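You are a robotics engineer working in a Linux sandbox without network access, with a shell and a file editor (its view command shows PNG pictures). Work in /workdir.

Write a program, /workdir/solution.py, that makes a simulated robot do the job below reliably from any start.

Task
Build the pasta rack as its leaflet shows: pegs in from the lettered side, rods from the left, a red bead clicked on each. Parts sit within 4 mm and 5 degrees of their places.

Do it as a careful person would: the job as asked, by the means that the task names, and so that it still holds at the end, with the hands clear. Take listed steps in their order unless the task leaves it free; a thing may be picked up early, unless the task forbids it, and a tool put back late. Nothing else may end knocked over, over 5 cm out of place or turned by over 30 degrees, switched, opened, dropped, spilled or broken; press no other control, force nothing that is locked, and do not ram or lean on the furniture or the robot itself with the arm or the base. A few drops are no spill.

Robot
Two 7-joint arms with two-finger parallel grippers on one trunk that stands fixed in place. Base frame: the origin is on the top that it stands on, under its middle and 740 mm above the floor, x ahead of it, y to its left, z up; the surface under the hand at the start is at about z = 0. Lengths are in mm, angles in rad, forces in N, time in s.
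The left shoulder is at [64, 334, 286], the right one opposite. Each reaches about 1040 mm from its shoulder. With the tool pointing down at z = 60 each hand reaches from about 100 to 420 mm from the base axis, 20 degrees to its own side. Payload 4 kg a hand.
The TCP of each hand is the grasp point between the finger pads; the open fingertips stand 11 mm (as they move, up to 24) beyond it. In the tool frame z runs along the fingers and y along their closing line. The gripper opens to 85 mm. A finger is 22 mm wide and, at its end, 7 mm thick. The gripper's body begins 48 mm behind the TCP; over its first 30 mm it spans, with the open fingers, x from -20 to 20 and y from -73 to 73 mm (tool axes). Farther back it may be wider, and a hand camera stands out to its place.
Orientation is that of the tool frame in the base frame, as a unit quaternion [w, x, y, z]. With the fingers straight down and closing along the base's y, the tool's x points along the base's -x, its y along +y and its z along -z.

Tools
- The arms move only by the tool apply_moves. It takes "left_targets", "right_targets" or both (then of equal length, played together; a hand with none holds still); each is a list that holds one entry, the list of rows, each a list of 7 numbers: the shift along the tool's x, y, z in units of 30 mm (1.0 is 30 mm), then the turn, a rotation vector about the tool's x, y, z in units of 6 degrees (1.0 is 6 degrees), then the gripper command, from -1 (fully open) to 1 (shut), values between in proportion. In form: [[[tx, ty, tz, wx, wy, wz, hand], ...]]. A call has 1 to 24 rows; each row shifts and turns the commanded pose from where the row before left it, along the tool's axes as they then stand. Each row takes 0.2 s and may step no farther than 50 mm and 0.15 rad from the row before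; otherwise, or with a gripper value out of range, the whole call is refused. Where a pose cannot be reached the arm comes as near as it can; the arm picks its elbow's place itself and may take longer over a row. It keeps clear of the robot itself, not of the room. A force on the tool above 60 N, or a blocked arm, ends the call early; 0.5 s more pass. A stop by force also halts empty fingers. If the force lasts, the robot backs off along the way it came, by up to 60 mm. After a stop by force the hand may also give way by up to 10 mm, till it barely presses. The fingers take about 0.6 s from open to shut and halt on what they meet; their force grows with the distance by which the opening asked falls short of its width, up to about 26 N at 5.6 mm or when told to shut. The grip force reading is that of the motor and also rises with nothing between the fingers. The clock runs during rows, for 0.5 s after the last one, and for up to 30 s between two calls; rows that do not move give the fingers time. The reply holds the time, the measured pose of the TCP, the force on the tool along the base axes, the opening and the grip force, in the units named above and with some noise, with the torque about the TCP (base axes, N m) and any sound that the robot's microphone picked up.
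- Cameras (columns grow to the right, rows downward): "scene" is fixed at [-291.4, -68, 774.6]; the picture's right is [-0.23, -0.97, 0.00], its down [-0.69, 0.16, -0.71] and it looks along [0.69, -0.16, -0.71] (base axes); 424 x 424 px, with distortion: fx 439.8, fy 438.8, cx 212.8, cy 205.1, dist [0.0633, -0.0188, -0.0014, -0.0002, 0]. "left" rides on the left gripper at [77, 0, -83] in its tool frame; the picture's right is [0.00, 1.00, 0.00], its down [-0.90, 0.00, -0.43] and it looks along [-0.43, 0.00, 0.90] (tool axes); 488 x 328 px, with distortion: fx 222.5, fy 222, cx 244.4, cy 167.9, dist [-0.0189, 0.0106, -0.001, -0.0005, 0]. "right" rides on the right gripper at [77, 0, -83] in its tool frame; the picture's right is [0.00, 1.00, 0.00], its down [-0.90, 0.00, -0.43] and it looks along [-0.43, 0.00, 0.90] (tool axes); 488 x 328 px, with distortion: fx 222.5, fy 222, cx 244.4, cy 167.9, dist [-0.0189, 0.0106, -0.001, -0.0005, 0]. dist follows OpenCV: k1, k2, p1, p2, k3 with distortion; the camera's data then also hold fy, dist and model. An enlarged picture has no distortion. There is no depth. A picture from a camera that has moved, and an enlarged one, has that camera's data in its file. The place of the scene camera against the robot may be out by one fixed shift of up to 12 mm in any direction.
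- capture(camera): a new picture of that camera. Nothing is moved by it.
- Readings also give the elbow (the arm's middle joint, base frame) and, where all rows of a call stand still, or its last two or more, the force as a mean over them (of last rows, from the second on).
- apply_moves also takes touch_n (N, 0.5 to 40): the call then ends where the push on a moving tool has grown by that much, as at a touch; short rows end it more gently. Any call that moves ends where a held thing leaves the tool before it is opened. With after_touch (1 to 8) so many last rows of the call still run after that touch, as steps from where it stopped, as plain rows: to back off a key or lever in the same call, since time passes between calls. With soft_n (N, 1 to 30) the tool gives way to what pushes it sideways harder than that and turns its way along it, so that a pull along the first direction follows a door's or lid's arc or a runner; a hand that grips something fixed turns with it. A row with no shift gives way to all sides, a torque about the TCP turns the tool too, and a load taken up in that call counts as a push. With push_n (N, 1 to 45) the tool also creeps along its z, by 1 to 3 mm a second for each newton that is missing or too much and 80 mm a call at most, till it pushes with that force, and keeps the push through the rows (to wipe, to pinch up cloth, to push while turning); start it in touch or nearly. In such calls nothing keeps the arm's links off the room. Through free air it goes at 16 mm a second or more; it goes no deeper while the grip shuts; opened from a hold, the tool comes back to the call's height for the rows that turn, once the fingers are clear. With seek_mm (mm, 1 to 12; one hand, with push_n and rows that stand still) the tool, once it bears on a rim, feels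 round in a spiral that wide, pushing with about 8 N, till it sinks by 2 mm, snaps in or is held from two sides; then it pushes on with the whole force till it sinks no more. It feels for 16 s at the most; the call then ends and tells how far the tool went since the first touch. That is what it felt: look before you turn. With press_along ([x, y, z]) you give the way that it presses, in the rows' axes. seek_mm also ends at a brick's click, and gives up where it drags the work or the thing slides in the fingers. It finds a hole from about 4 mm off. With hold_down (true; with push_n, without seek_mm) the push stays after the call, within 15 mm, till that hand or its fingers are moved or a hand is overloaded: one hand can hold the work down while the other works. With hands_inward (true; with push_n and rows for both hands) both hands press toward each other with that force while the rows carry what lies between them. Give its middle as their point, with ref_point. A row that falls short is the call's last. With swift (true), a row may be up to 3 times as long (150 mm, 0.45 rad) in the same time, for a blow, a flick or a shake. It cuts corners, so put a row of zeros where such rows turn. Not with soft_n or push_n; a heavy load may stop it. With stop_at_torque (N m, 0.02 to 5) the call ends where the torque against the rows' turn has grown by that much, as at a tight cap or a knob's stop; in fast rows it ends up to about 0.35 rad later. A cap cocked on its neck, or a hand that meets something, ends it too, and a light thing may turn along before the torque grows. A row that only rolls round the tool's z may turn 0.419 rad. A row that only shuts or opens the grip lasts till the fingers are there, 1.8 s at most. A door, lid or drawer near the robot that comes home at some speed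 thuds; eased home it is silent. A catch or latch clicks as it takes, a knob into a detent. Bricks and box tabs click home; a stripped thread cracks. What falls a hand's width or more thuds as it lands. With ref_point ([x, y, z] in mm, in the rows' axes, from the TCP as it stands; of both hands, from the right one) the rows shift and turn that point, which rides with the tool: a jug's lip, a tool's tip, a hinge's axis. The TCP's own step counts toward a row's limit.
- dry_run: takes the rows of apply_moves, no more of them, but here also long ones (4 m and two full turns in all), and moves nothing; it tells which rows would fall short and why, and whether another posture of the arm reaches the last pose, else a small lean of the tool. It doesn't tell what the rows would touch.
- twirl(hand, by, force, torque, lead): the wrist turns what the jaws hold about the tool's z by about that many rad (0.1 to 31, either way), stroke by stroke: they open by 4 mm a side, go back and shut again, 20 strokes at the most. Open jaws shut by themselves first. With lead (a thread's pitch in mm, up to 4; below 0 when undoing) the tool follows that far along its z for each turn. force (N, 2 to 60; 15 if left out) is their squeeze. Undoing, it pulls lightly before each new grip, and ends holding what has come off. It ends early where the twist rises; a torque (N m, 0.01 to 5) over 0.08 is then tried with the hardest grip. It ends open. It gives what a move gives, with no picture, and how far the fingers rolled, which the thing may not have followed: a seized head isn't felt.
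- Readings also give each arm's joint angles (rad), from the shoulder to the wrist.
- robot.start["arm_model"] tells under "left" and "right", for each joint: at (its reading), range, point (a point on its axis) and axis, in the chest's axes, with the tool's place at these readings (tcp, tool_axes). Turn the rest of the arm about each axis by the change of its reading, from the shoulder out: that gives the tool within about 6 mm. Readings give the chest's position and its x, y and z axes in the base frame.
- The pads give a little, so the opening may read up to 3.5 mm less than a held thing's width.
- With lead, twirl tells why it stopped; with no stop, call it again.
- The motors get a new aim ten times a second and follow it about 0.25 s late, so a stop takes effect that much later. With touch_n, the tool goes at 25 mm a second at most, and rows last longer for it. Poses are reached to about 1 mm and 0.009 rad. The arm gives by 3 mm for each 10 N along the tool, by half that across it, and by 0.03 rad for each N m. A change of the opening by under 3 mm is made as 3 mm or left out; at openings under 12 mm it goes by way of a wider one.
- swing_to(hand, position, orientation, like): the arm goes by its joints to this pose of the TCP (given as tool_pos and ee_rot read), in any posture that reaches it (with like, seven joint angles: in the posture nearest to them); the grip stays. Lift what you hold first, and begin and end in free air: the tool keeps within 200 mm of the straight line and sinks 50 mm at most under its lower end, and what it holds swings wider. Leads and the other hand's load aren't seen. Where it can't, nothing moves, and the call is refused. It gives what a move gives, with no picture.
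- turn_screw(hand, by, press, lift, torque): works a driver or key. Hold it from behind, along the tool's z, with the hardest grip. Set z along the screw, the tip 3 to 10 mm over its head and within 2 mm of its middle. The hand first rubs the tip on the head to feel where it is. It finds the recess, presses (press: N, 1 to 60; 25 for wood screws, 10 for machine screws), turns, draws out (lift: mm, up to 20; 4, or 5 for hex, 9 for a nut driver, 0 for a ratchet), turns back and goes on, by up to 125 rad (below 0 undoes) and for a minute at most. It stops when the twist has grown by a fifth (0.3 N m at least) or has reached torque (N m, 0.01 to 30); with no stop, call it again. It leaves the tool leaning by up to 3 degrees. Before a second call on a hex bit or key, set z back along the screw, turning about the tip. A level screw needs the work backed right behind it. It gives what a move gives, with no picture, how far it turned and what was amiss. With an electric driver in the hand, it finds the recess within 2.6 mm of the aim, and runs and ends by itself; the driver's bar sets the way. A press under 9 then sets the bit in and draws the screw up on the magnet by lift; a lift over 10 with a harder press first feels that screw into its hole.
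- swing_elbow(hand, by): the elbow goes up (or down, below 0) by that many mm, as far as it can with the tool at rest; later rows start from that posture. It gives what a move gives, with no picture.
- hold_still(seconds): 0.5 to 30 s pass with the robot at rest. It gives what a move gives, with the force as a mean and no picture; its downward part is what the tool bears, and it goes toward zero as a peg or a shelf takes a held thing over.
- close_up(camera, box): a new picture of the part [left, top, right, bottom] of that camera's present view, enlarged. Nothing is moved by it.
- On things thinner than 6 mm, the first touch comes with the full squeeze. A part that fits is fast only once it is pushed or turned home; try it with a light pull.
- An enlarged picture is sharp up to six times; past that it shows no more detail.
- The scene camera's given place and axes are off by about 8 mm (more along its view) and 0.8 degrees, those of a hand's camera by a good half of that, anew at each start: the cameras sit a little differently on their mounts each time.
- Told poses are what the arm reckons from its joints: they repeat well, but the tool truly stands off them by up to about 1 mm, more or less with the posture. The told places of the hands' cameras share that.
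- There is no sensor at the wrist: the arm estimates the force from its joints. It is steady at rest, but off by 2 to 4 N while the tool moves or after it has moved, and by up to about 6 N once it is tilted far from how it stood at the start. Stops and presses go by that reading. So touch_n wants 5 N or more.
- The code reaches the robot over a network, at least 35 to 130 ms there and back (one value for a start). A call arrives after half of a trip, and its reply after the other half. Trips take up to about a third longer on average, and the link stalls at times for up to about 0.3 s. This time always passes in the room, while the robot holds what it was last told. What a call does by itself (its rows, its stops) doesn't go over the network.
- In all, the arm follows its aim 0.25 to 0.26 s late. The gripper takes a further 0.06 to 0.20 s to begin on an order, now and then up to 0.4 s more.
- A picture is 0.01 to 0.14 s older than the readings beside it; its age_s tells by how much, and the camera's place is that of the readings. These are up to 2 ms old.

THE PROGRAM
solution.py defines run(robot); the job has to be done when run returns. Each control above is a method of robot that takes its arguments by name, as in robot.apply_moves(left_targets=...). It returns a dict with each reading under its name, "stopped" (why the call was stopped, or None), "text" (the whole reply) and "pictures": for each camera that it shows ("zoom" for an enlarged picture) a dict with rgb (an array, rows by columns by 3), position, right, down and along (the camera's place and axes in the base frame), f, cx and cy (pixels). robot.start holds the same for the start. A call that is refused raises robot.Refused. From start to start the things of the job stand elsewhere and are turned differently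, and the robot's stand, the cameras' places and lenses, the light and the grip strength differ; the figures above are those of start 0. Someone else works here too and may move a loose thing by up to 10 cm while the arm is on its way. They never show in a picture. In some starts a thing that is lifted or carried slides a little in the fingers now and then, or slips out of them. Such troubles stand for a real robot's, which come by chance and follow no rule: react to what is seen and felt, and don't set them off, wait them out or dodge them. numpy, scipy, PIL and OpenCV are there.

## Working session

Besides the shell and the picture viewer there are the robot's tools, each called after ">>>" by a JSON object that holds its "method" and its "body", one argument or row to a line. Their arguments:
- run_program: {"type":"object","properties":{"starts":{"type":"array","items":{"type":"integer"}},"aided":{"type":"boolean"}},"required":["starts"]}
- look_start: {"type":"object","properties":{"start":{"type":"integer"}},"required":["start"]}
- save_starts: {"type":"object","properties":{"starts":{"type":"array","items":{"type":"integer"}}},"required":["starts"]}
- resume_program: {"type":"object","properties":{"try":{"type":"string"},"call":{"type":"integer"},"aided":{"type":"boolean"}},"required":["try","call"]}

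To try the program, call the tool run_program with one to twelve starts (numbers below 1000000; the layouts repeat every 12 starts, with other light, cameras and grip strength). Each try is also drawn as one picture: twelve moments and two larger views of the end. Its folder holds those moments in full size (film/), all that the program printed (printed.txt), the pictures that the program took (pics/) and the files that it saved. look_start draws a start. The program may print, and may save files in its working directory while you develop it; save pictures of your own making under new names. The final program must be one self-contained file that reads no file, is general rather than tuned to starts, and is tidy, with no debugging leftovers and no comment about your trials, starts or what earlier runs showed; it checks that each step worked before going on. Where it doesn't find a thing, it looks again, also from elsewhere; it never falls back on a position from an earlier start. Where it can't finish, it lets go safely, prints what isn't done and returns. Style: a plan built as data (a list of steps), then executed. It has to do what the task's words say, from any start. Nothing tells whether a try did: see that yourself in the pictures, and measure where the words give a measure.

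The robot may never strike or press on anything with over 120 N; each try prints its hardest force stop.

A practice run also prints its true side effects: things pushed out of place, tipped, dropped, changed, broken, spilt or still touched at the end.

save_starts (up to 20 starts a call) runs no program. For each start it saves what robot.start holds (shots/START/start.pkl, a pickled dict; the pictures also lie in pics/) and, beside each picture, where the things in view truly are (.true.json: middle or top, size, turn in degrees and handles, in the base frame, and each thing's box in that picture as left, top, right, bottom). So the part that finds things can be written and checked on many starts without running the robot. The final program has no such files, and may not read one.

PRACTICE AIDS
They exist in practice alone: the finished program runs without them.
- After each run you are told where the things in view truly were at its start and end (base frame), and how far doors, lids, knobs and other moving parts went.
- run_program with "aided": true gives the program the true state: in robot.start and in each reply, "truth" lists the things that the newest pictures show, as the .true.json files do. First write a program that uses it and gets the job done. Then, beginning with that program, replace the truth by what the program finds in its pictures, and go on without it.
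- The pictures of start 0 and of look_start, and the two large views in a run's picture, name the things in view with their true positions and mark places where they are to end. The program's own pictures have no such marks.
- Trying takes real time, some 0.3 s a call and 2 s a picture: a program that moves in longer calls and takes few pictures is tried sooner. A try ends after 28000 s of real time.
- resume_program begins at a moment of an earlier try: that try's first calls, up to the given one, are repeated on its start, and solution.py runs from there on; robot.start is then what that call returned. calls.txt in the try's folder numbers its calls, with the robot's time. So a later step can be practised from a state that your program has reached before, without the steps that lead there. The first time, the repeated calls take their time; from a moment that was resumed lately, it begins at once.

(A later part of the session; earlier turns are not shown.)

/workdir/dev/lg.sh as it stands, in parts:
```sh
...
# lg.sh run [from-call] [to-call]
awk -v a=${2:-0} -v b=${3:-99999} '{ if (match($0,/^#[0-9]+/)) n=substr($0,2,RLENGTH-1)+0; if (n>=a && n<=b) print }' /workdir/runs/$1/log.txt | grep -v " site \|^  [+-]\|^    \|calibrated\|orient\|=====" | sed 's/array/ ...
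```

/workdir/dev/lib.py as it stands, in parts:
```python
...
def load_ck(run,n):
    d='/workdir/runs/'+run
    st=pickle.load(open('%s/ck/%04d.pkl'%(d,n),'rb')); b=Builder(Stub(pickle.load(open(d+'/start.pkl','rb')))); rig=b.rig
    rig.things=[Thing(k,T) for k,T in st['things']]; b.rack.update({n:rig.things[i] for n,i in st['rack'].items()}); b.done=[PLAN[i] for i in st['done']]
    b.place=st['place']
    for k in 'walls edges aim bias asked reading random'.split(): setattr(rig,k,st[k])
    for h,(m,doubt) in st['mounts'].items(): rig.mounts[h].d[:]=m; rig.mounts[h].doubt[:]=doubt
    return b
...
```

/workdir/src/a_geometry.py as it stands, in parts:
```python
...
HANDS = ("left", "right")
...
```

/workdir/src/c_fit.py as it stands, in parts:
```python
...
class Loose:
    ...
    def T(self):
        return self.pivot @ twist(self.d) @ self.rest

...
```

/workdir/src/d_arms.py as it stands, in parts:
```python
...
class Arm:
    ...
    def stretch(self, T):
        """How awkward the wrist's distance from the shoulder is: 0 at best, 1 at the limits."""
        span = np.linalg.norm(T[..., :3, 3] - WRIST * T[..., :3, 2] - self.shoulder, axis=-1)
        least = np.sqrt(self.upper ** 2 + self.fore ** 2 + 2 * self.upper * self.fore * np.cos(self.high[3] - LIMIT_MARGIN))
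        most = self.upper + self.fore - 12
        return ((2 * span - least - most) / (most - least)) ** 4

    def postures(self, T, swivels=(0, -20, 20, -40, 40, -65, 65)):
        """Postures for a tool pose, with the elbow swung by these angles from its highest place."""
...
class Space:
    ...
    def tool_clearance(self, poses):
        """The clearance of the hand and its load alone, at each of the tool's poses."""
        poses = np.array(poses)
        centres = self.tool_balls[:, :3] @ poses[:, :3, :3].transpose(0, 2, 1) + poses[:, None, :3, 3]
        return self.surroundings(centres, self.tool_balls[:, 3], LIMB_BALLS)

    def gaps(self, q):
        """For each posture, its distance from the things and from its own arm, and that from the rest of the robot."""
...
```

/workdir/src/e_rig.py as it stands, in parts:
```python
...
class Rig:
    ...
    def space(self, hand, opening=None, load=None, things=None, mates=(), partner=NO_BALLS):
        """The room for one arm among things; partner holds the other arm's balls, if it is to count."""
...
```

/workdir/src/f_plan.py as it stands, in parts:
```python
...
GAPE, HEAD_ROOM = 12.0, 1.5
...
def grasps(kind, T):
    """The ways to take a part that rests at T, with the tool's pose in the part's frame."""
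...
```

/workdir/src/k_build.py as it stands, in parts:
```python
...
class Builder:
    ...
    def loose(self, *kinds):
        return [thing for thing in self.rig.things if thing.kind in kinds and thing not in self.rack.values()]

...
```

View /tmp/m.png

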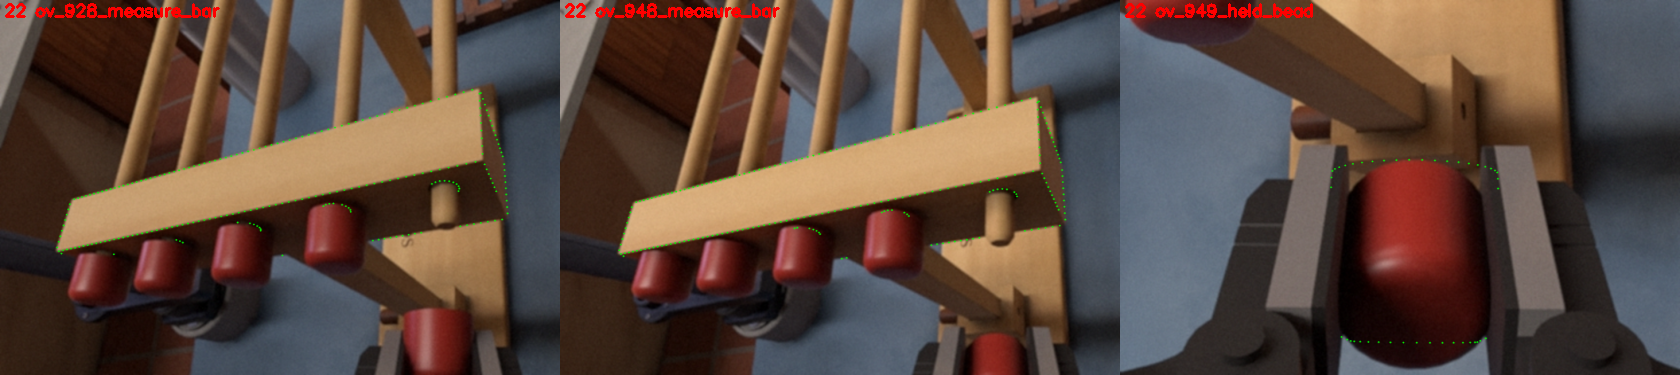

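```bash
cd /workdir; grep -a "held .*WIDE" runs/037_start*/log.txt | sed 's/runs.037_start//; s/.log.txt//; s/  */ /g; s/WIDE//; s/held //; s/sup //' | awk '{k=$1; sub(/:.*/,"",k); if (c[k]++<7) print}' | cut -c1-80 | pr -2 -t -w 170; python - <<'EOF'
import glob,re,cv2,numpy as np
ims=[]
for s,n in ((14,341),(15,260),(16,122),(22,126),(22,774),(17,188)):
    d='/workdir/runs/037_start%d/'%s
    calls=[l.split() for l in open(d+'calls.txt') if l[0].isdigit()]
    k=[int(c[0]) for c in calls if c[3] in('close_up','capture')].index(n)
    f=sorted(glob.glob(d+'pics/*.png'),key=lambda f:int(f.split('/')[-1].split('_')[0]))[3+k]
    im=cv2.imread(f); cv2.putText(im,'%d %d'%(s,n),(4,16),0,.55,(0,0,255),2); ims.append(im)
cv2.imwrite('/tmp/m.png',np.vstack([np.hstack(ims[:3]),np.hstack(ims[3:])]))
EOF
```

```text
14:#202 post 0.99 0.97 n 130 [-6.07 0.4 4.1 -0.12 -0.03 -0.16]			     17:#689 rod 0.75 0.60 n 122 [ 6.85 -0.28 0.35 -0.01 0.09 0.04]
14:#244 peg 0.91 0.86 n 31 [-0.44 -0.42 -0.05 0.05 9.1 -0.04]			     17:#701 rod 0.75 0.71 n 118 [-0.1 0.47 -0.22 -1.91 0.21 1.35]
15:#161 post 0.99 0.85 n 166 [ 0.07 0.27 -0.62 0.05 0.2 0.06]			     17:#715 rod 0.86 0.66 n 119 [-0.28 0.69 -0.38 -0.26 1.53 0.18]
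15:#294 bar 0.99 0.95 n 105 [-0.64 0.07 -1.48 0.02 -1.39 -0.12]			     17:#873 rod 0.99 0.95 n 86 [-3.57 0.25 0.55 -0.45 -0.06 0.29]
15:#301 bar 0.99 0.98 n 105 [ 0.01 -0.04 0.26 -0.01 0.26 0. ]			     18:#604 rod 0.95 0.83 n 64 [ 2.55 0.08 0.53 -0.07 0.01 0.09]
16:#151 post 0.94 0.51 n 148 [-0.49 -0.07 0.41 -0.02 0.18 0.07]			     18:#643 rod 0.69 0.27 n 58 [-5.78 -0.39 0.33 0.14 -0.02 -0.14]
16:#204 post 0.94 0.42 n 150 [-0.46 0.03 -0.05 0.07 0.24 0.27]			     19:#633 rod 0.71 0.23 n 66 [ 2.1 0.05 1.13 -0.06 0. 0.06]
16:#336 bar 0.96 0.83 n 103 [-0.37 -0.2 -0.98 -0.05 -1.79 -0.18]		     20:#509 rod 0.96 0.90 n 68 [ 2.8 0.34 -2.55 -0.13 0.01 0.14]
16:#342 bar 0.98 0.93 n 106 [ 0.04 -0.21 0.83 -0.05 0.96 0.14]			     21:#216 peg 0.91 0.84 n 93 [-0.52 0.11 1.11 -0.04 -0.24 -0.11]
16:#452 bar 0.99 0.96 n 106 [-0.82 -0.37 -0.69 -0.09 -2.04 0.03]		     21:#1022 bead 1.00 1.00 n 31 [-1.7 0.08 3.69 -0.01 -0.02 0. ]
17:#338 peg 0.98 0.94 n 137 [ 0.64 0.22 1.26 -0.06 -4.41 0.13]			     22:#237 peg 0.95 0.90 n 89 [-0.37 0.17 0.89 -0.05 4.83 -0.11]
17:#577 rod 0.99 0.96 n 106 [ 6.99 0.22 -0.62 -0.4 0.09 0.34]			     22:#250 peg 0.98 0.97 n 92 [-0.34 0.1 0.81 -0.09 -1.37 -0.23]
17:#601 rod 0.96 0.86 n 108 [ 0.09 -0.01 0.02 -0.06 2.19 0.06]			     22:#949 bead 0.77 0.68 n 67 [ -0.11 0.15 -16.58 -0.02 0.02 0.03]
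```

View /tmp/m.png

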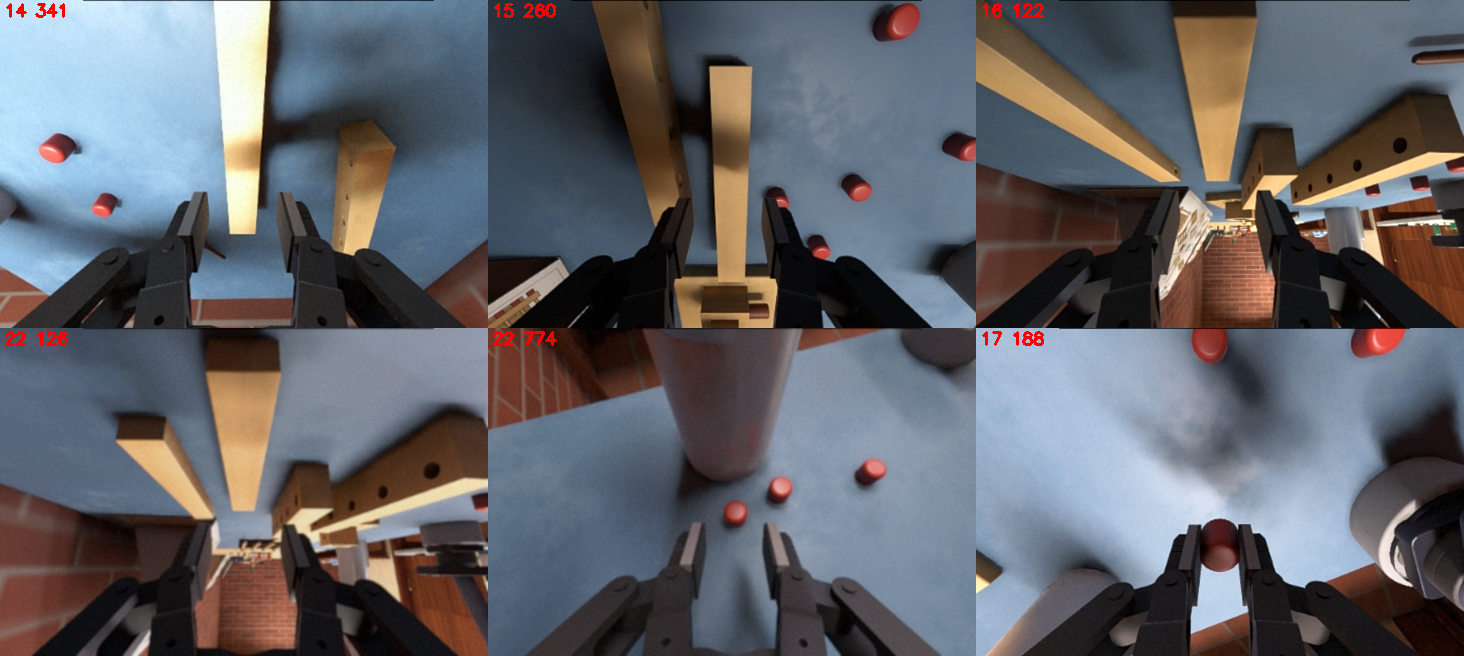

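```bash
cd /workdir; sed -n '215,301p' src/d_arms.py | head -30; cat > /tmp/t8.py <<'EOF'
exec(open('/workdir/dev/lib.py').read())
b=load_ck('037_start23',282); rig=b.rig; pl=b.planner
print(rig.walls,rig.edges)
for peg in b.loose('peg'):
  print(peg.T.round(2))
  for hand in HANDS:
    for g in grasps('peg',peg.T)[::2]:
        at=peg.T@g.G; arm=rig.arms[hand]; sp=rig.space(hand,g.width+GAPE,things=[])
        q=arm.postures(at); 
        if len(q): print(hand,g.tilt,at[:3,2].round(1),'%.2f'%arm.stretch(at),sp.tool_clearance([at]),len(q),sp.gaps(q)[sp.gaps(q).min(1).argmax()])
EOF
OMP_NUM_THREADS=1 python /tmp/t8.py 2>&1 | sed 's/np.//g; s/array//g'
```

```text
        for T in path:
            if not len(q):
                break
            new, good = self.arm.solve(T, q)
            least = np.minimum(least, self.clearance(new))
            good &= (least > 0) & (np.abs(new - q).max(1) < 0.5)
            trail, q, least = np.concatenate([trail, new[:, None]], 1)[good], new[good], least[good]
        if not len(q):
            return trail, least
        strain = np.maximum(0.35 - self.arm.room(trail).min(1), 0) * 4
        strain += np.maximum(0.3 - np.abs(trail[..., 5]).min(1), 0) * 4 + np.maximum(0.6 - trail[..., 3].min(1), 0) * 4
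        return trail, strain + np.maximum(12 - least, 0) * 0.15 + np.abs(trail[:, -1] - trail[:, 0]).max(1) * 0.5

    def route(self, start, goal, random, margins=(22, BERTH), known=None):
        """Postures from start to goal with clear straight swings between them, or None."""
        ends = np.array([start, goal])
        spare = np.minimum(self.gaps(ends) - 1.5, margins)

        def clear(a, b):
            q = np.linspace(a, b, int(np.abs(b - a).max() / 0.035) + 2)
            away = np.abs(q[:, None] - ends).max(2, keepdims=True)
            needed = np.minimum((spare + 60 * np.maximum(away - 0.05, 0)).min(1), margins)
            return all((self.gaps(q[k::4]) >= needed[k::4]).all() for k in (2, 0, 1, 3) if len(q) > k)

        for way in ([start, goal], known):
            if way and all(clear(a, b) for a, b in zip(way, way[1:])):
                return way
        trees = [[[start]], [[goal]]]
        low, high = self.arm.low + LIMIT_MARGIN, self.arm.high - LIMIT_MARGIN
        for attempt in range(700):
[(([-0.71, -0.71,  0.  ]), float64(386.1888949493525)), (([ 0.71, -0.71,  0.  ]), float64(536.8153672641492)), (([0.71, 0.71, 0.  ]), float64(1079.8733752154178)), (([-1., -0., -0.]), 480.0)] [(([-0.71,  0.71,  0.  ]), float64(249.0731598529186)), (([-0.71, -0.71,  0.  ]), float64(391.1888949493525)), (([ 0.71, -0.71,  0.  ]), float64(541.8153672641492)), (([0.71, 0.71, 0.  ]), float64(1084.8733752154178))]
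[[   0.     -0.92    0.4    12.11]
 [   0.     -0.4    -0.92 -192.09]
 [   1.      0.      0.      8.  ]
 [   0.      0.      0.      1.  ]]
left 0 [ 0.  0. -1.] 0.00 [2.78] 21 [  2.78 -13.45]
left 15 [ 0.1 -0.2 -1. ] 0.01 [3.55] 24 [  3.55 -21.66]
left 15 [-0.1  0.2 -1. ] 0.02 [3.55] 21 [  3.55 -61.77]
left 27 [ 0.2 -0.4 -0.9] 0.06 [3.93] 26 [  3.93 -66.73]
left 27 [-0.2  0.4 -0.9] 0.17 [3.93] 17 [   3.93 -116.51]
left 38 [ 0.2 -0.6 -0.8] 0.21 [4.07] 26 [  4.07 -85.89]
left 38 [-0.2  0.6 -0.8] 0.54 [4.07] 16 [  4.07 -99.37]
left 47 [ 0.3 -0.7 -0.7] 0.36 [4.04] 23 [   4.05 -109.45]
left 55 [ 0.3 -0.8 -0.6] 0.45 [3.91] 23 [   3.91 -123.97]
right 27 [ 0.2 -0.4 -0.9] 0.59 [3.93] 24 [  3.93 -66.58]
right 38 [ 0.2 -0.6 -0.8] 0.17 [4.07] 24 [  4.07 -85.84]
right 47 [ 0.3 -0.7 -0.7] 0.05 [4.04] 24 [   4.04 -109.45]
right 55 [ 0.3 -0.8 -0.6] 0.01 [3.91] 24 [   3.91 -123.97]
[[   0.     -0.71    0.7    24.34]
 [   0.     -0.7    -0.71 -144.11]
 [   1.      0.      0.      8.  ]
 [   0.      0.      0.      1.  ]]
left 0 [ 0.  0. -1.] 0.00 [2.78] 21 [ 2.78 -0.88]
left 15 [ 0.2 -0.2 -1. ] 0.02 [3.55] 22 [  3.55 -50.24]
left 15 [-0.2  0.2 -1. ] 0.00 [3.55] 21 [ 3.55 -1.22]
left 27 [ 0.3 -0.3 -0.9] 0.07 [3.93] 23 [   3.93 -105.46]
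left 27 [-0.3  0.3 -0.9] 0.01 [3.93] 20 [  3.93 -32.69]
left 38 [ 0.4 -0.4 -0.8] 0.12 [4.07] 24 [   4.07 -132.14]
left 38 [-0.4  0.4 -0.8] 0.06 [4.07] 18 [  4.07 -33.19]
left 47 [ 0.5 -0.5 -0.7] 0.14 [4.04] 18 [   4.04 -153.56]
left 47 [-0.5  0.5 -0.7] 0.18 [4.04] 16 [  4.04 -17.6 ]
left 55 [ 0.6 -0.6 -0.6] 0.13 [3.91] 11 [   3.91 -173.28]
left 55 [-0.6  0.6 -0.6] 0.36 [-12.68] 12 [-12.68 -18.35]
right 15 [ 0.2 -0.2 -1. ] 1.00 [3.55] 12 [  3.55 -50.13]
right 27 [ 0.3 -0.3 -0.9] 0.31 [3.93] 25 [   3.93 -105.32]
right 38 [ 0.4 -0.4 -0.8] 0.07 [4.07] 23 [   4.07 -132.09]
right 47 [ 0.5 -0.5 -0.7] 0.01 [4.04] 22 [   4.04 -153.57]
right 55 [ 0.6 -0.6 -0.6] 0.00 [3.91] 22 [   3.91 -173.3 ]
```

```bash
cd /workdir; for a in "17 432 475" "14 668 700" "23 304 342" "17 1462 1490"; do set -- $a; echo "== $1"; awk -v a=$2 -v b=$3 '{ if (match($0,/^#[0-9]+/)) n=substr($0,2,RLENGTH-1)+0; if (n>=a && n<=b) print }' runs/037_start$1/log.txt | grep -a "grip\|lifted\|TROUBLE\|^  [+-]\|gone\|move\|fetch\|orient" | sed 's/array//g; s/np.float64//g; s/  */ /g' | cut -c1-120 | head -7; done; sed -n '437,442p' runs/037_start17/calls.txt;  sed -n '310,314p' runs/037_start23/calls.txt; sed -n '675,680p' runs/037_start14/calls.txt; grep -a -l "left the tool\|slipped" runs/03[0-6]*/log.txt; ls runs/037_start17 | grep -v "^ov_"
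```

```text
== 17
#437 grip t=804.1 pos [ 421. -226.8 39.8] F [-0.4 -1.5 -0.2] open 28.0 36.1 | None | []
#439 lifted t=806.6 pos [ 421.1 -226.2 109.1] F [-1.4 -1.2 -2.1] open 28.0 35.3 | None | []
#442 TROUBLE the left arm was stopped on its way: stopped (left hand): the held thing left the tool; the commanded pose 
 + bar mid [539. -16. 21.5] yaw 157.9 mark 1.62 score 0.84 sup 0.89 0.67
#458 orient bar [([], dtype=float64), ([], dtype=float64)]
#462 orient bar [([0.69]), ([0.1])]
#473 fetch right cross bar ('left', 0, ([-0., 30., 39.]), ([539., -16., 21.]))
== 14
#668 move ('bar', 'right', 0, ([ 510., -362., 22.]), ([ 420., -405., 22.]))
#676 grip t=1204.3 pos [ 509.9 -360.3 39.2] F [-0.4 0. 3.2] open 27.9 25.0 | None | []
#678 lifted t=1207.0 pos [ 509.1 -359.9 109.8] F [-1.4 0.9 -1. ] open 27.9 24.5 | None | []
#680 TROUBLE the right arm was stopped on its way: stopped (right hand): the held thing left the tool; the commanded pos
 + bar mid [ 477.2 -387.2 21.5] yaw 12.1 mark 1.60 score 0.71 sup 0.91 0.88
#690 orient bar [([], dtype=float64), ([], dtype=float64)]
#695 orient bar [([0.83]), ([0.18])]
== 23
#304 move ('bar', 'left', 0, ([ 241., -225., 22.]), ([ 195., -180., 22.]))
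#312 grip t=609.2 pos [ 240.4 -225.2 39.6] F [-0.6 1.1 1.7] open 28.1 27.1 | None | []
#314 TROUBLE a part slipped out of the fingers
 + bar mid [ 241.9 -228.8 21.5] yaw 165.8 mark 1.68 score 0.91 sup 0.81 0.75
#329 orient bar [([], dtype=float64), ([], dtype=float64)]
#336 orient bar [([0.52]), ([0.15])]
#342 move ('bar', 'left', 0, ([ 242., -229., 22.]), ([ 195., -180., 22.]))
== 17
#1469 grip t=2795.9 pos [ 60.2 179.6 27.1] F [ 0.1 -0.1 3.1] open 22.0 35.7 | None | []
#1471 lifted t=2798.4 pos [ 60.2 179.6 97.1] F [0.8 0.3 2.3] open 22.0 35.8 | None | []
#1475 TROUBLE the right arm was stopped on its way: stopped (right hand): the held thing left the tool; the commanded po
437 804.1 s apply_moves
438 805.3 s apply_moves
439 806.6 s apply_moves
440 806.7 s close_up
441 809.0 s swing_to
442 812.3 s swing_to
310 605.7 s apply_moves
311 608.2 s apply_moves
312 609.2 s apply_moves
313 610.4 s apply_moves
314 611.9 s apply_moves
675 1203.1 s apply_moves
676 1204.3 s apply_moves
677 1205.6 s apply_moves
678 1207.0 s apply_moves
679 1207.2 s capture
680 1208.7 s swing_to
runs/035_start3/log.txt
calls.txt
ck
film
film.png
log.txt
pics
printed.txt
solution.py
start.pkl
```

```bash
cd /workdir; ls; wc -l src/*.py; cat dev/b.sh dev/build.sh dev/ed.py; ls dev
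```

```text
__pycache__
dev
pics
runs
shots
solution.py
src
start0
    95 src/a_geometry.py
   126 src/b_shapes.py
    89 src/b_shapes2.py
   243 src/c_fit.py
   301 src/d_arms.py
   293 src/e_rig.py
   370 src/f_plan.py
   192 src/g_chart.py
   163 src/h_work.py
   198 src/i_survey.py
   305 src/j_fit.py
   193 src/k_build.py
  2568 total
#!/bin/bash
# b.sh [run-folder call]: the development build, resumed from a checkpoint if one is given
cd /workdir; dev/build.sh dev/proto.py dev/notes.py dev/y2.py
if [ -n "$1" ]; then echo "RESUME=('/workdir/runs/$1',$2)" >> solution.py; fi
#!/bin/bash
# build.sh [extra files]: joins the sources into solution.py
cd /workdir; cat src/*.py "$@" > solution.py; python3 -m py_compile solution.py
def rep(f,old,new,count=1):
    p='/workdir/src/'+f; s=open(p).read()
    assert s.count(old)>=1,('missing',f,old[:80]); assert count!=1 or s.count(old)==1,('ambiguous',f,old[:80])
    open(p,'w').write(s.replace(old,new))
def between(f,a,b,new):
    """replaces from the start of a up to the start of b (or the end)"""
    p='/workdir/src/'+f; s=open(p).read(); assert s.count(a)==1,('start',f,a,s.count(a)); i=s.index(a); j=s.index(b,i+len(a)) if b else len(s)
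    open(p,'w').write(s[:i]+new+s[j:])
b.sh
base.py
build.sh
dims.py
dims2.py
ed.py
footdims.py
handgrid.py
layouts.py
lg.sh
lib.py
mo.py
mont.py
notes.py
ortho0.py
p.sh
proto.py
t_arm.py
x1.py
x10.py
x11.py
x12.py
x13.py
x14.py
x15.py
x2.py
x20.py
x3.py
x4.py
x5.py
x6.py
x7.py
x8.py
x9.py
y1.py
y2.py
```

```bash
cd /workdir; cat src/f_plan.py
```

```text
# ------------------------------------------------------------------ the plan

Step = namedtuple("Step", "name kind action seat way depth mates", defaults=(None,) * 4)
ROD_FIRST, ROD_LEAD = 122.0, 62.0


def leaflet_steps():
    """The steps in the leaflet's order.

    Each gives a part's seat in the foot's frame, its way in (in its own frame), how far that goes,
    and the parts that it goes onto. A rod is threaded halfway, and fed home with a new grip.
    """
    sides, bars = (("left", -SOCKET_X), ("right", SOCKET_X)), ("left cross bar", "right cross bar")
    bar_z = SOCKET_FLOOR + POST_LENGTH - BAR_SINK
    rod_z, face = bar_z + BAR_HOLE_Z, SOCKET_X + BAR_SIDE
    steps = [Step(side + " post", "post", "sink", shift(x, 0, SOCKET_FLOOR), -Z, SOCKET_TOP - SOCKET_FLOOR, ("foot",)) for side, x in sides]
    steps += [Step(side + " peg", "peg", "thread", facing((x, -SOCKET_SIDE, PEG_Z), Y, Z), Z, PEG_SHANK, ("foot",)) for side, x in sides]
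    steps += [Step(side + " cross bar", "bar", "sink", shift(x, 0, bar_z), -Z, BAR_SINK, (side + " post",)) for side, x in sides]
    for n, y in enumerate(BAR_HOLES, 1):
        home = facing((-face, y, rod_z), X, Z)
        steps += [Step("rod %d" % n, "rod", "thread", home @ shift(z=ROD_FIRST - ROD_SHAFT), Z, ROD_FIRST, bars[:1]),
                  Step("rod %d" % n, "rod", "feed", home, Z, ROD_SHAFT - 2 * SOCKET_X, bars[1:])]
    steps += [Step("bead %d" % n, "bead", "click", facing((ROD_SHAFT - face - BEAD_SINK, y, rod_z), X, Z), -Z, BEAD_SINK, ("rod %d" % n,))
              for n, y in enumerate(BAR_HOLES, 1)]
    return steps


FITTINGS = leaflet_steps()
PLAN = [Step("look at the table", None, "survey"), Step("foot", "foot", "stand"), *FITTINGS, Step("last look", None, "check")]


# ------------------------------------------------------------------ grasps

Grasp = namedtuple("Grasp", "G width tilt cost")
Grip = namedtuple("Grip", "closing width depth points")

GRIPS = {"foot": [Grip(X, 42, 16, [(x, 0, 39) for x in (-SOCKET_X, SOCKET_X)])],
         "post": [Grip(closing, width, 12, [(0, 0, z) for z in (100, 75, 130, 165, 45, 195)]) for closing, width in ((Y, 30), (X, 18))],
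         "bar": [Grip(X, 28, 14, [(0, y, 30) for y in (-30, 30, -45, 45, 0)]), Grip(Z, 43, 12, [(0, y, 21.5) for y in (-45, 45)])],
         "peg": [Grip(Y, 16, 6, [(0, 0, -14)])],
         "rod": [Grip(Y, 10, 9, [(0, 0, z) for z in (124, 165, 22, 240)])],
         "bead": [Grip(Y, 22, 9, [(0, 0, 12)])]}
SYMMETRY = {"foot": 1, "post": 2, "bar": 2, "peg": 18, "rod": 18, "bead": 18}
RESTING = {"foot": pose(), "post": facing((0, 0, 9), X, Z), "bar": pose(), "bead": pose(),
           "peg": facing((0, 0, 8), X, Z), "rod": facing((0, 0, 10), X, Z)}
TILTS = (0, 15, -15, 27, -27, 38, -38, 47, -47, 55, -55)
BEST_TILT = {"post": 45, "peg": 30, "bar": 0, "rod": 55, "bead": 0}
GAPE, HEAD_ROOM = 12.0, 1.5
STANDOFF = {"post": 12.0, "peg": 8.0, "bar": 12.0, "rod": 9.0, "bead": 30.0}
LANDMARKS = {"post": [(0, 0, -10), (0, 0, 10)], "bar": [(0, -105, BAR_HEIGHT), (0, 105, BAR_HEIGHT)], "bead": [(0, 0, -28)],
             "peg": [(0, 0, PEG_SHANK + 8), (0, 0, PEG_SHANK - 10)], "rod": [(0, -20, ROD_SHAFT + 8), (0, 0, ROD_SHAFT), (0, 20, ROD_SHAFT + 8)]}


def alike(kind, T):
    """The poses in which a part is just as it is in T."""
    return [T @ turn(Z, 360 * k / SYMMETRY[kind]) for k in range(SYMMETRY[kind])]


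def leaning(point, down, toward, tilt, camera, depth, width):
    """The tool's pose with its fingers leaning from down to toward and pinching the point.

    Their lowest corner lies depth beyond the point; camera tells on which side that is.
    """
    sine, cosine, sign = np.sin(np.radians(abs(tilt))), np.cos(np.radians(tilt)), np.sign(tilt) or 1
    z, x = cosine * down + sign * sine * toward, cosine * toward - sign * sine * down
    behind = depth * sine / cosine
    ahead = min(depth * cosine / max(sine, 1e-6), 22 / cosine - behind)
    corner = np.array(point, float) + depth * down - sign * (ahead - behind) / 2 * toward
    return facing(corner + sign * 11 * x - tip_reach(width) * z, z, camera * x)


def grasps(kind, T):
    """The ways to take a part that rests at T, with the tool's pose in the part's frame."""
    up = np.round(T[2, :3])
    middle = Thing(kind, pose()).middle
    found = []
    for closing, width, depth, points in GRIPS[kind]:
        if closing @ up != 0:
            continue
        balls, boxes = hand_balls(width + GAPE), placed_boxes(SHAPES[kind], pose())
        for point, tilt, camera in itertools.product(points, TILTS, (1, -1)):
            G = leaning(point, -up, np.cross(up, closing), tilt, camera, min(depth, carry(T, point)[2] - 2), width)
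            if point[2] < 0:
                G = moved(G, -max(carry(G, balls[:, :3])[balls[:, 3] < 4, 2].max() + 3.8 + HEAD_ROOM, 0) * Z)
            if min(box_gaps(box, carry(G, balls[:, :3]), balls[:, 3]).min() for box in boxes) > 1:
                found.append(Grasp(G, width, abs(tilt), np.linalg.norm((point - middle) * (1 - up ** 2)) / 100))
    return found


def tool_path(step, seat, G):
    """The tool's poses from before the entry to the seat, and back off the seated part."""
    before = seat @ pose(-step.way * (step.depth + STANDOFF[step.kind] + 20))
    return [before @ G, seat @ G, seat @ G @ shift(z=-45)]


class Planner:
    """Chooses hands, grasps and places for the rig."""

    def __init__(self, rig):
        self.rig = rig

    def in_sight(self, hand, kind, grasp):
        """Whether the hand's camera sees what it must while it fits a part held like that."""
        shows = self.rig.would_see(hand, carry(inv(grasp.G), LANDMARKS[kind]), grasp.width)
        return shows.any() if kind == "bar" else shows.all()

    def fittings(self, step, target, rest, things):
        """Likely ways to fit a part that rests like that: (cost, hand, grasp, seat), best first."""
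        found, seats = [], alike(step.kind, target)
        for hand in HANDS:
            if step.kind == "bead" and not self.pressing(other(hand), target @ shift(z=BEAD_SINK - ROD_SHAFT - ROD_HEAD), things):
                continue
            spaces = {}
            for grasp in grasps(step.kind, rest):
                if not self.in_sight(hand, step.kind, grasp):
                    continue
                paths = np.array([tool_path(step, seat, grasp.G) for seat in seats])
                stretch = self.rig.arms[hand].stretch(paths).max(1)
                good = np.nonzero((stretch < 1) & (paths[:, 0, 2, 2] < 0.3))[0]
                if len(good):
                    if grasp.width not in spaces:
                        spaces[grasp.width] = self.rig.space(hand, grasp.width + GAPE / 2, things=things)
                    room = spaces[grasp.width].tool_clearance(paths[good].reshape(-1, 4, 4)).reshape(-1, 3).min(1)
                    cost = stretch[good] + np.maximum(8 - room, 0) / 8 + abs(grasp.tilt - BEST_TILT[step.kind]) / 25
                    cost += grasp.cost / 2 + (1 + paths[good, 0, 2, 2]) / 2
                    found += [(c, hand, grasp, seats[k]) for c, k, r in zip(cost, good, room) if r > 0.5]
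        return sorted(found, key=lambda entry: entry[0])

    def fit_way(self, step, hand, grasp, seat, things, rack, partner=NO_BALLS):
        load = (Thing(step.kind, seat), inv(grasp.G))
        path = tool_path(step, seat, grasp.G)
        way = self.rig.way(hand, path[:2], self.rig.space(hand, grasp.width, load, things, rack, partner))
        bare = self.rig.space(hand, grasp.width + GAPE / 2, things=things, partner=partner)
        return way and self.rig.way(hand, path[1:], bare, way.trail[-1:]) and way

    def pick_way(self, hand, thing, T, grasp, things):
        """The way down to a thing that lies at T and up again with it."""
        at = T @ grasp.G
        space = self.rig.space(hand, grasp.width + GAPE, things=[t for t in things if t is not thing], partner=self.rig.fixed(hand))
        if self.rig.arms[hand].stretch(at) < 1 and space.tool_clearance([at])[0] > 0:
            for back in (-at[:3, 2] * 55 + 25 * Z, 70 * Z):
                way = self.rig.way(hand, [moved(at, back), at, moved(at, 70 * Z)], space)
                if way:
                    return way
        return None

    def lies(self, thing):
        return [T for T in alike(thing.kind, thing.T) if T[2, :3] @ thing.T[2, :3] > 0.999]

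    def direct(self, step, target, thing, things, rack, tries=4):
        """The best way to take the thing from where it lies straight to its seat: (cost, pick, its pose, grasp), or None."""
        things, found, picks = [t for t in things if t is not thing], [], {}
        options = [(cost + self.rig.arms[hand].stretch(T @ grasp.G), hand, grasp, seat, k, T)
                   for cost, hand, grasp, seat in self.fittings(step, target, thing.T, things)
                   for k, T in enumerate(self.lies(thing))]
        failed = set()
        for cost, hand, grasp, seat, k, T in sorted(options, key=lambda option: option[0]):
            if (hand, id(grasp), id(seat)) in failed:
                continue
            if (hand, id(grasp), k) not in picks:
                picks[hand, id(grasp), k] = self.pick_way(hand, thing, T, grasp, things)
            pick = picks[hand, id(grasp), k]
            way = pick and self.fit_way(step, hand, grasp, seat, things, rack, self.rig.fixed(hand))
            if way:
                spun = inv(target) @ seat
                found.append((cost + (pick.cost + way.cost) / 2, pick, T @ inv(spun), grasp._replace(G=spun @ grasp.G)))
            elif pick:
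                failed.add((hand, id(grasp), id(seat)))
            if len(found) == tries:
                break
        return min(found, key=lambda entry: entry[0], default=None)

    def feeding(self, rod, target, things):
        """The way to grip a half threaded rod near its tip and feed it home, with the grasp; or None."""
        rig, ways = self.rig, []
        things = [t for t in things if t is not rod]
        for hand, tilt, roll in itertools.product(HANDS, (42, 35, 27), (0, 12, -12)):
            grasp = Grasp(turn(Z, roll) @ leaning((0, 0, ROD_SHAFT - ROD_LEAD), -X, Z, tilt, 1, 9, 10), 10, tilt, 0)
            at, home = rod.T @ grasp.G, target @ grasp.G
            space = rig.space(hand, grasp.width + GAPE, things=things, partner=rig.fixed(hand))
            way = rig.way(hand, [moved(at, 55 * Z), at, home, moved(home, 55 * Z)], space)
            ways += [(way.cost + abs(roll) / 12 + (42 - tilt) / 15, way, grasp)] if way else []
        return min(ways, key=lambda entry: entry[0])[1:] if ways else None

    def pressing(self, hand, end, things, avoid=NO_BALLS):
        """The way for shut fingertips to press on a round end, along the z of its pose; or None."""
        rig = self.rig
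        things = [t for t in things if t.kind != "rod" or np.linalg.norm(carry(t.T, -ROD_HEAD * Z) - end[:3, 3]) > 20]
        space = rig.space(hand, 0, things=things, partner=np.vstack([rig.fixed(hand), avoid]))
        leans = [(lean, roll) for lean in (0, 25, -25, 40, -40, 55, -55) for roll in range(0, 360, 20)]
        poses = np.array([end @ turn(Z, roll) @ shift(z=-3.8) @ turn(Y, lean) @ shift(7.5 * np.sign(lean), 0, 3.5 - tip_reach(0))
                          for lean, roll in leans])
        stretch = np.maximum(*(rig.arms[hand].stretch(pose(-way * end[:3, 2]) @ poses) for way in (0, 40)))
        costs, ways = stretch + np.abs(leans)[:, 0] / 80 + (1 + poses[:, 2, 2]) / 2, []
        for k in np.argsort(costs):
            back = moved(poses[k], -35 * end[:3, 2])
            if stretch[k] < 1 and rig.would_see(hand, carry(inv(back) @ end, [(0, 0, 0), (0, 0, 15)]), 0).all():
                way = rig.way(hand, [back, moved(poses[k], -3 * end[:3, 2])], space)
                ways += [way._replace(poses=[back, poses[k]], cost=way.cost + 2 * costs[k])] if way else []
            if len(ways) == 4:
                break
        return min(ways, key=lambda way: way.cost, default=None)

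    def picks(self, thing, things, count=6):
        """For each hand, some of the plainest ways to pick a thing up: (cost, way, pose, grasp)."""
        found = []
        for hand in HANDS:
            options = [(self.rig.arms[hand].stretch(T @ grasp.G) + grasp.tilt / 40 + grasp.cost, T, grasp)
                       for grasp in grasps(thing.kind, thing.T) for T in self.lies(thing)[::3]]
            ways = ((cost, self.pick_way(hand, thing, T, grasp, things), T, grasp)
                    for cost, T, grasp in sorted(options, key=lambda option: option[0]))
            found += itertools.islice(((cost + way.cost / 2, way, T, grasp) for cost, way, T, grasp in ways if way), count)
        return sorted(found, key=lambda entry: entry[0])

    def gaps(self, thing, poses, things):
        """How far the thing, at each pose, would be from the things, the robot's stands and the table's edges."""
        balls = filling_balls((thing, pose()))
        centres, radii = balls[:, :3] @ poses[:, :3, :3].transpose(0, 2, 1) + poses[:, None, :3, 3], balls[:, 3]
        gaps = [box_gaps(box, centres, radii) for box in boxes_of(t for t in things if t is not thing)]
        gaps += [np.linalg.norm(centres[..., :2] - ball[:2], axis=-1) - ball[3] - radii - 15
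                 for ball in (*TRUNK[:6], *(arm.column[0] for arm in self.rig.arms.values()))]
        gaps += [offset - centres @ normal - radii - 25 for normal, offset in self.rig.walls + self.rig.edges]
        return np.min(gaps, axis=0).min(1)

    def put_way(self, hand, thing, T, grasp, things):
        at, others = T @ grasp.G, [t for t in things if t is not thing]
        partner = self.rig.fixed(hand)
        way = self.rig.way(hand, [moved(at, 70 * Z), at], self.rig.space(hand, grasp.width + GAPE, things=others, partner=partner))
        laden = self.rig.space(hand, grasp.width, (thing, inv(grasp.G)), others, partner=partner)
        return way if way and laden.clearance(way.trail[:1])[0] > 0 else None

    def spots(self, thing, T, keep_clear):
        """Free places on the table for a thing that rests as it does at T, and a cost for each."""
        rest = moved(T, -np.r_[Thing(thing.kind, T).middle[:2], Thing(thing.kind, T).bottom])
        poses = np.array([on_table(x, y, yaw) @ rest for x in range(60, 760, 45) for y in range(-720, 721, 45)
                          for yaw in range(0, 360, 30)])
        gaps = self.gaps(thing, poses, self.rig.things + keep_clear)
        return poses[gaps > 25], np.maximum(70 - gaps[gaps > 25], 0) / 45

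    def detour(self, thing, keep_clear, finals=None, suits=lambda T: True, picks=None):
        """A way to set the thing down where it suits: (pick, its pose, grasp, new pose), or None.

        finals lists the (hand, grasp) by which it should be easy to take from there.
        """
        options = []
        for cost, pick, T, grasp in picks or self.picks(thing, self.rig.things):
            poses, costs = self.spots(thing, T, keep_clear)
            stretch = self.rig.arms[pick.hand].stretch(poses @ grasp.G)
            onward = np.min([self.rig.arms[hand].stretch(poses @ final.G) for hand, final in finals], 0) if finals else 0 * stretch
            costs = cost + costs + 2 * stretch + 2 * onward + np.linalg.norm(poses[:, :3, 3] - T[:3, 3], axis=1) / 500
            costs += 0.3 * (1 - (poses[:, :3, :3] * T[:3, :3]).sum((1, 2)) / 3) + self.rig.random.random(len(poses)) * 0.3
            good = np.nonzero((stretch < 1) & (onward < 1))[0]
            options += [(costs[k], pick, T, grasp, poses[k]) for k in good[np.argsort(costs[good])[:25]]]
        for cost, pick, T, grasp, spot in sorted(options, key=lambda option: option[0])[:80]:
            if self.put_way(pick.hand, thing, spot, grasp, self.rig.things) and suits(spot):
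                return pick, T, grasp, spot
        return None

    def staging(self, step, target, thing, things, rack, keep_clear):
        """A detour after which the thing can go straight to its seat, among the things that will be there then."""
        others = [t for t in things if t is not thing]
        finals = list({id(grasp): (hand, grasp) for _, hand, grasp, _ in self.fittings(step, target, thing.T, others)}.values())
        return finals and self.detour(thing, keep_clear, finals, lambda T: self.direct(step, target, Thing(thing.kind, T), others, rack, 1))


# ------------------------------------------------------------------ choosing where to build

def site(foot, margin=0):
    """The room on the table that the foot and the work on its pegs need."""
    shape = Shape().bulk((0, 0, 30), (300 + 2 * margin, 130 + 2 * margin, 60))
    for x in (-SOCKET_X, SOCKET_X):
        shape.bulk((x, -95, 30), (50 + 2 * margin, 70 + 2 * margin, 60))
    return Thing("site", foot, shape)


def rack_before(step, foot):
    """The rack as it should stand on a foot at that pose when a step begins."""
    earlier = itertools.takewhile(lambda s: s is not step, FITTINGS)
    return {"foot": Thing("foot", foot), **{s.name: Thing(s.kind, foot @ s.seat) for s in earlier}}


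class Rehearsal:
    """Plays the job through in thought, to find a place for the foot at which all steps can be done."""

    def __init__(self, planner, foot):
        self.planner, self.rig, self.foot = planner, planner.rig, foot
        self.fixed = [thing for thing in self.rig.things if thing.kind in ("leaflet", "rest")]
        self.parts = [thing for thing in self.rig.things if thing is not foot and thing not in self.fixed]

    def stage(self, step, T, parts):
        """The things on the table and the rack's parts when a step begins, with those of the loose parts that are still left."""
        rack = rack_before(step, T)
        later = {s.kind for s in FITTINGS if s.name not in rack}
        return self.fixed + list(rack.values()) + [part for part in parts if part.kind in later], list(rack.values())

    def uncovered(self, T):
        return [part for part in self.parts if overlap(part, site(T)) < -10]

    def feasible(self, step, T):
        """Whether the step can be done at all with the foot at T."""
        target, (things, rack) = T @ step.seat, self.stage(step, T, [])
        if step.action == "feed":
            return bool(self.planner.feeding(rack[-1], target, things))
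        return any(self.planner.fit_way(step, hand, grasp, seat, things, rack)
                   for _, hand, grasp, seat in self.planner.fittings(step, target, RESTING[step.kind], things)[:60])

    def effort(self, T):
        """A cost for doing the job with the foot at T, which counts the parts that must be moved or regripped."""
        total, spare = 0, self.uncovered(T)
        for kind in STANDOFF:
            steps = [step for step in FITTINGS if step.kind == kind and step.action != "feed"]
            for step, part in itertools.zip_longest(steps, [part for part in spare if part.kind == kind]):
                found = part and self.planner.direct(step, T @ step.seat, part, *self.stage(step, T, spare), 1)
                total += min(found[0], 7) if found else 10
        return total

    def ways_to_move(self, T, picks):
        things, rack = self.stage(FITTINGS[0], T, self.uncovered(T))
        return [(cost + put.cost / 2, pick, lie, grasp) for cost, pick, lie, grasp in picks
                for put in [self.planner.put_way(pick.hand, rack[0], T, grasp, things)] if put]

    def clearing(self, T):
        """The next part that is in the way of a rack at T, or would be shut in by it, with a detour for it; or None."""
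        spare = self.uncovered(T)
        for part in self.parts:
            step = [step for step in FITTINGS if step.kind == part.kind and step.action != "feed"][-1]
            things, rack = self.stage(step, T, spare)
            if part not in spare or not self.planner.picks(part, rack, 1):
                detour = self.planner.staging(step, T @ step.seat, part, things, rack, [site(T, 50)]) or self.planner.detour(part, [site(T, 80)])
                if detour:
                    return part, detour
        return None

    def places(self):
        """Free places for the foot, first those across the robot's front that cover few parts and turn their left to the rods."""
        poses = np.array([on_table(x, y, yaw) for x in range(180, 520, 30) for y in range(-330, 331, 30) for yaw in range(0, 360, 10)
                          if abs(np.cos(np.radians(yaw))) < 0.8])
        stays = self.fixed + [part for part in self.parts if part.kind == "rod"]
        poses = poses[self.planner.gaps(site(pose()), poses, stays) > 20]
        rods = np.mean([part.middle for part in self.parts if part.kind == "rod"], 0)
        costs = 6 * poses[:, 0, 0] ** 2 + ((poses[:, :2, 3] - (340, 0)) ** 2 / (120 ** 2, 220 ** 2)).sum(1)
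        costs += np.linalg.norm(poses[:, :3, 3] - 300 * poses[:, :3, 0] - rods, axis=1) / 300
        for part in self.parts:
            points = (np.linalg.inv(poses)[:, None] @ np.insert(carry(part.T, corners(part.shape)), 3, 1, 1)[..., None])[..., :2, 0]
            costs += 0.5 * ((points.min(1) < (160, 75)) & (points.max(1) > (-160, -110))).all(1)
        while np.isfinite(costs.min()):
            T = poses[costs.argmin()]
            costs[costs.argmin()] = np.inf
            costs += 1.5 * np.exp(-((poses[:, :2, 3] - T[:2, 3]) ** 2).sum(1) / 50 ** 2 - ((poses[:, :2, 0] - T[:2, 0]) ** 2).sum(1) / 0.25 ** 2)
            yield T

    def best_place(self):
        """Where the foot should stand; the steps must stay feasible if it creeps a little from there."""
        picks, found, hardest = self.planner.picks(self.foot, self.fixed, 12), [], list(FITTINGS[::-1])
        for count, T in enumerate(itertools.chain([self.foot.T], itertools.islice(self.places(), 400))):
            if len(found) >= 5 or found and count > 80:
                break
            if count and not self.ways_to_move(T, picks):
                continue
            for creep in ((0, 0, 0), (8, 8, 1.5), (-8, -8, -1.5)):
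                failed = next((k for k, step in enumerate(hardest) if not self.feasible(step, T @ on_table(*creep))), None)
                if failed is not None:
                    hardest.insert(0, hardest.pop(failed))
                    break
            if failed is None or any(creep):
                found.append((self.effort(T) + 6 * (count > 0) + 20 * (failed is not None), T))
            note("site", (count, untwist(T)[[0, 1, 5]].round(), hardest[0].name if failed is not None else "", creep, found[-1][0] if found and found[-1][1] is T else None, len(self.parts) - len(self.uncovered(T))))
        return min(found, key=lambda entry: entry[0])[1] if found else None
```

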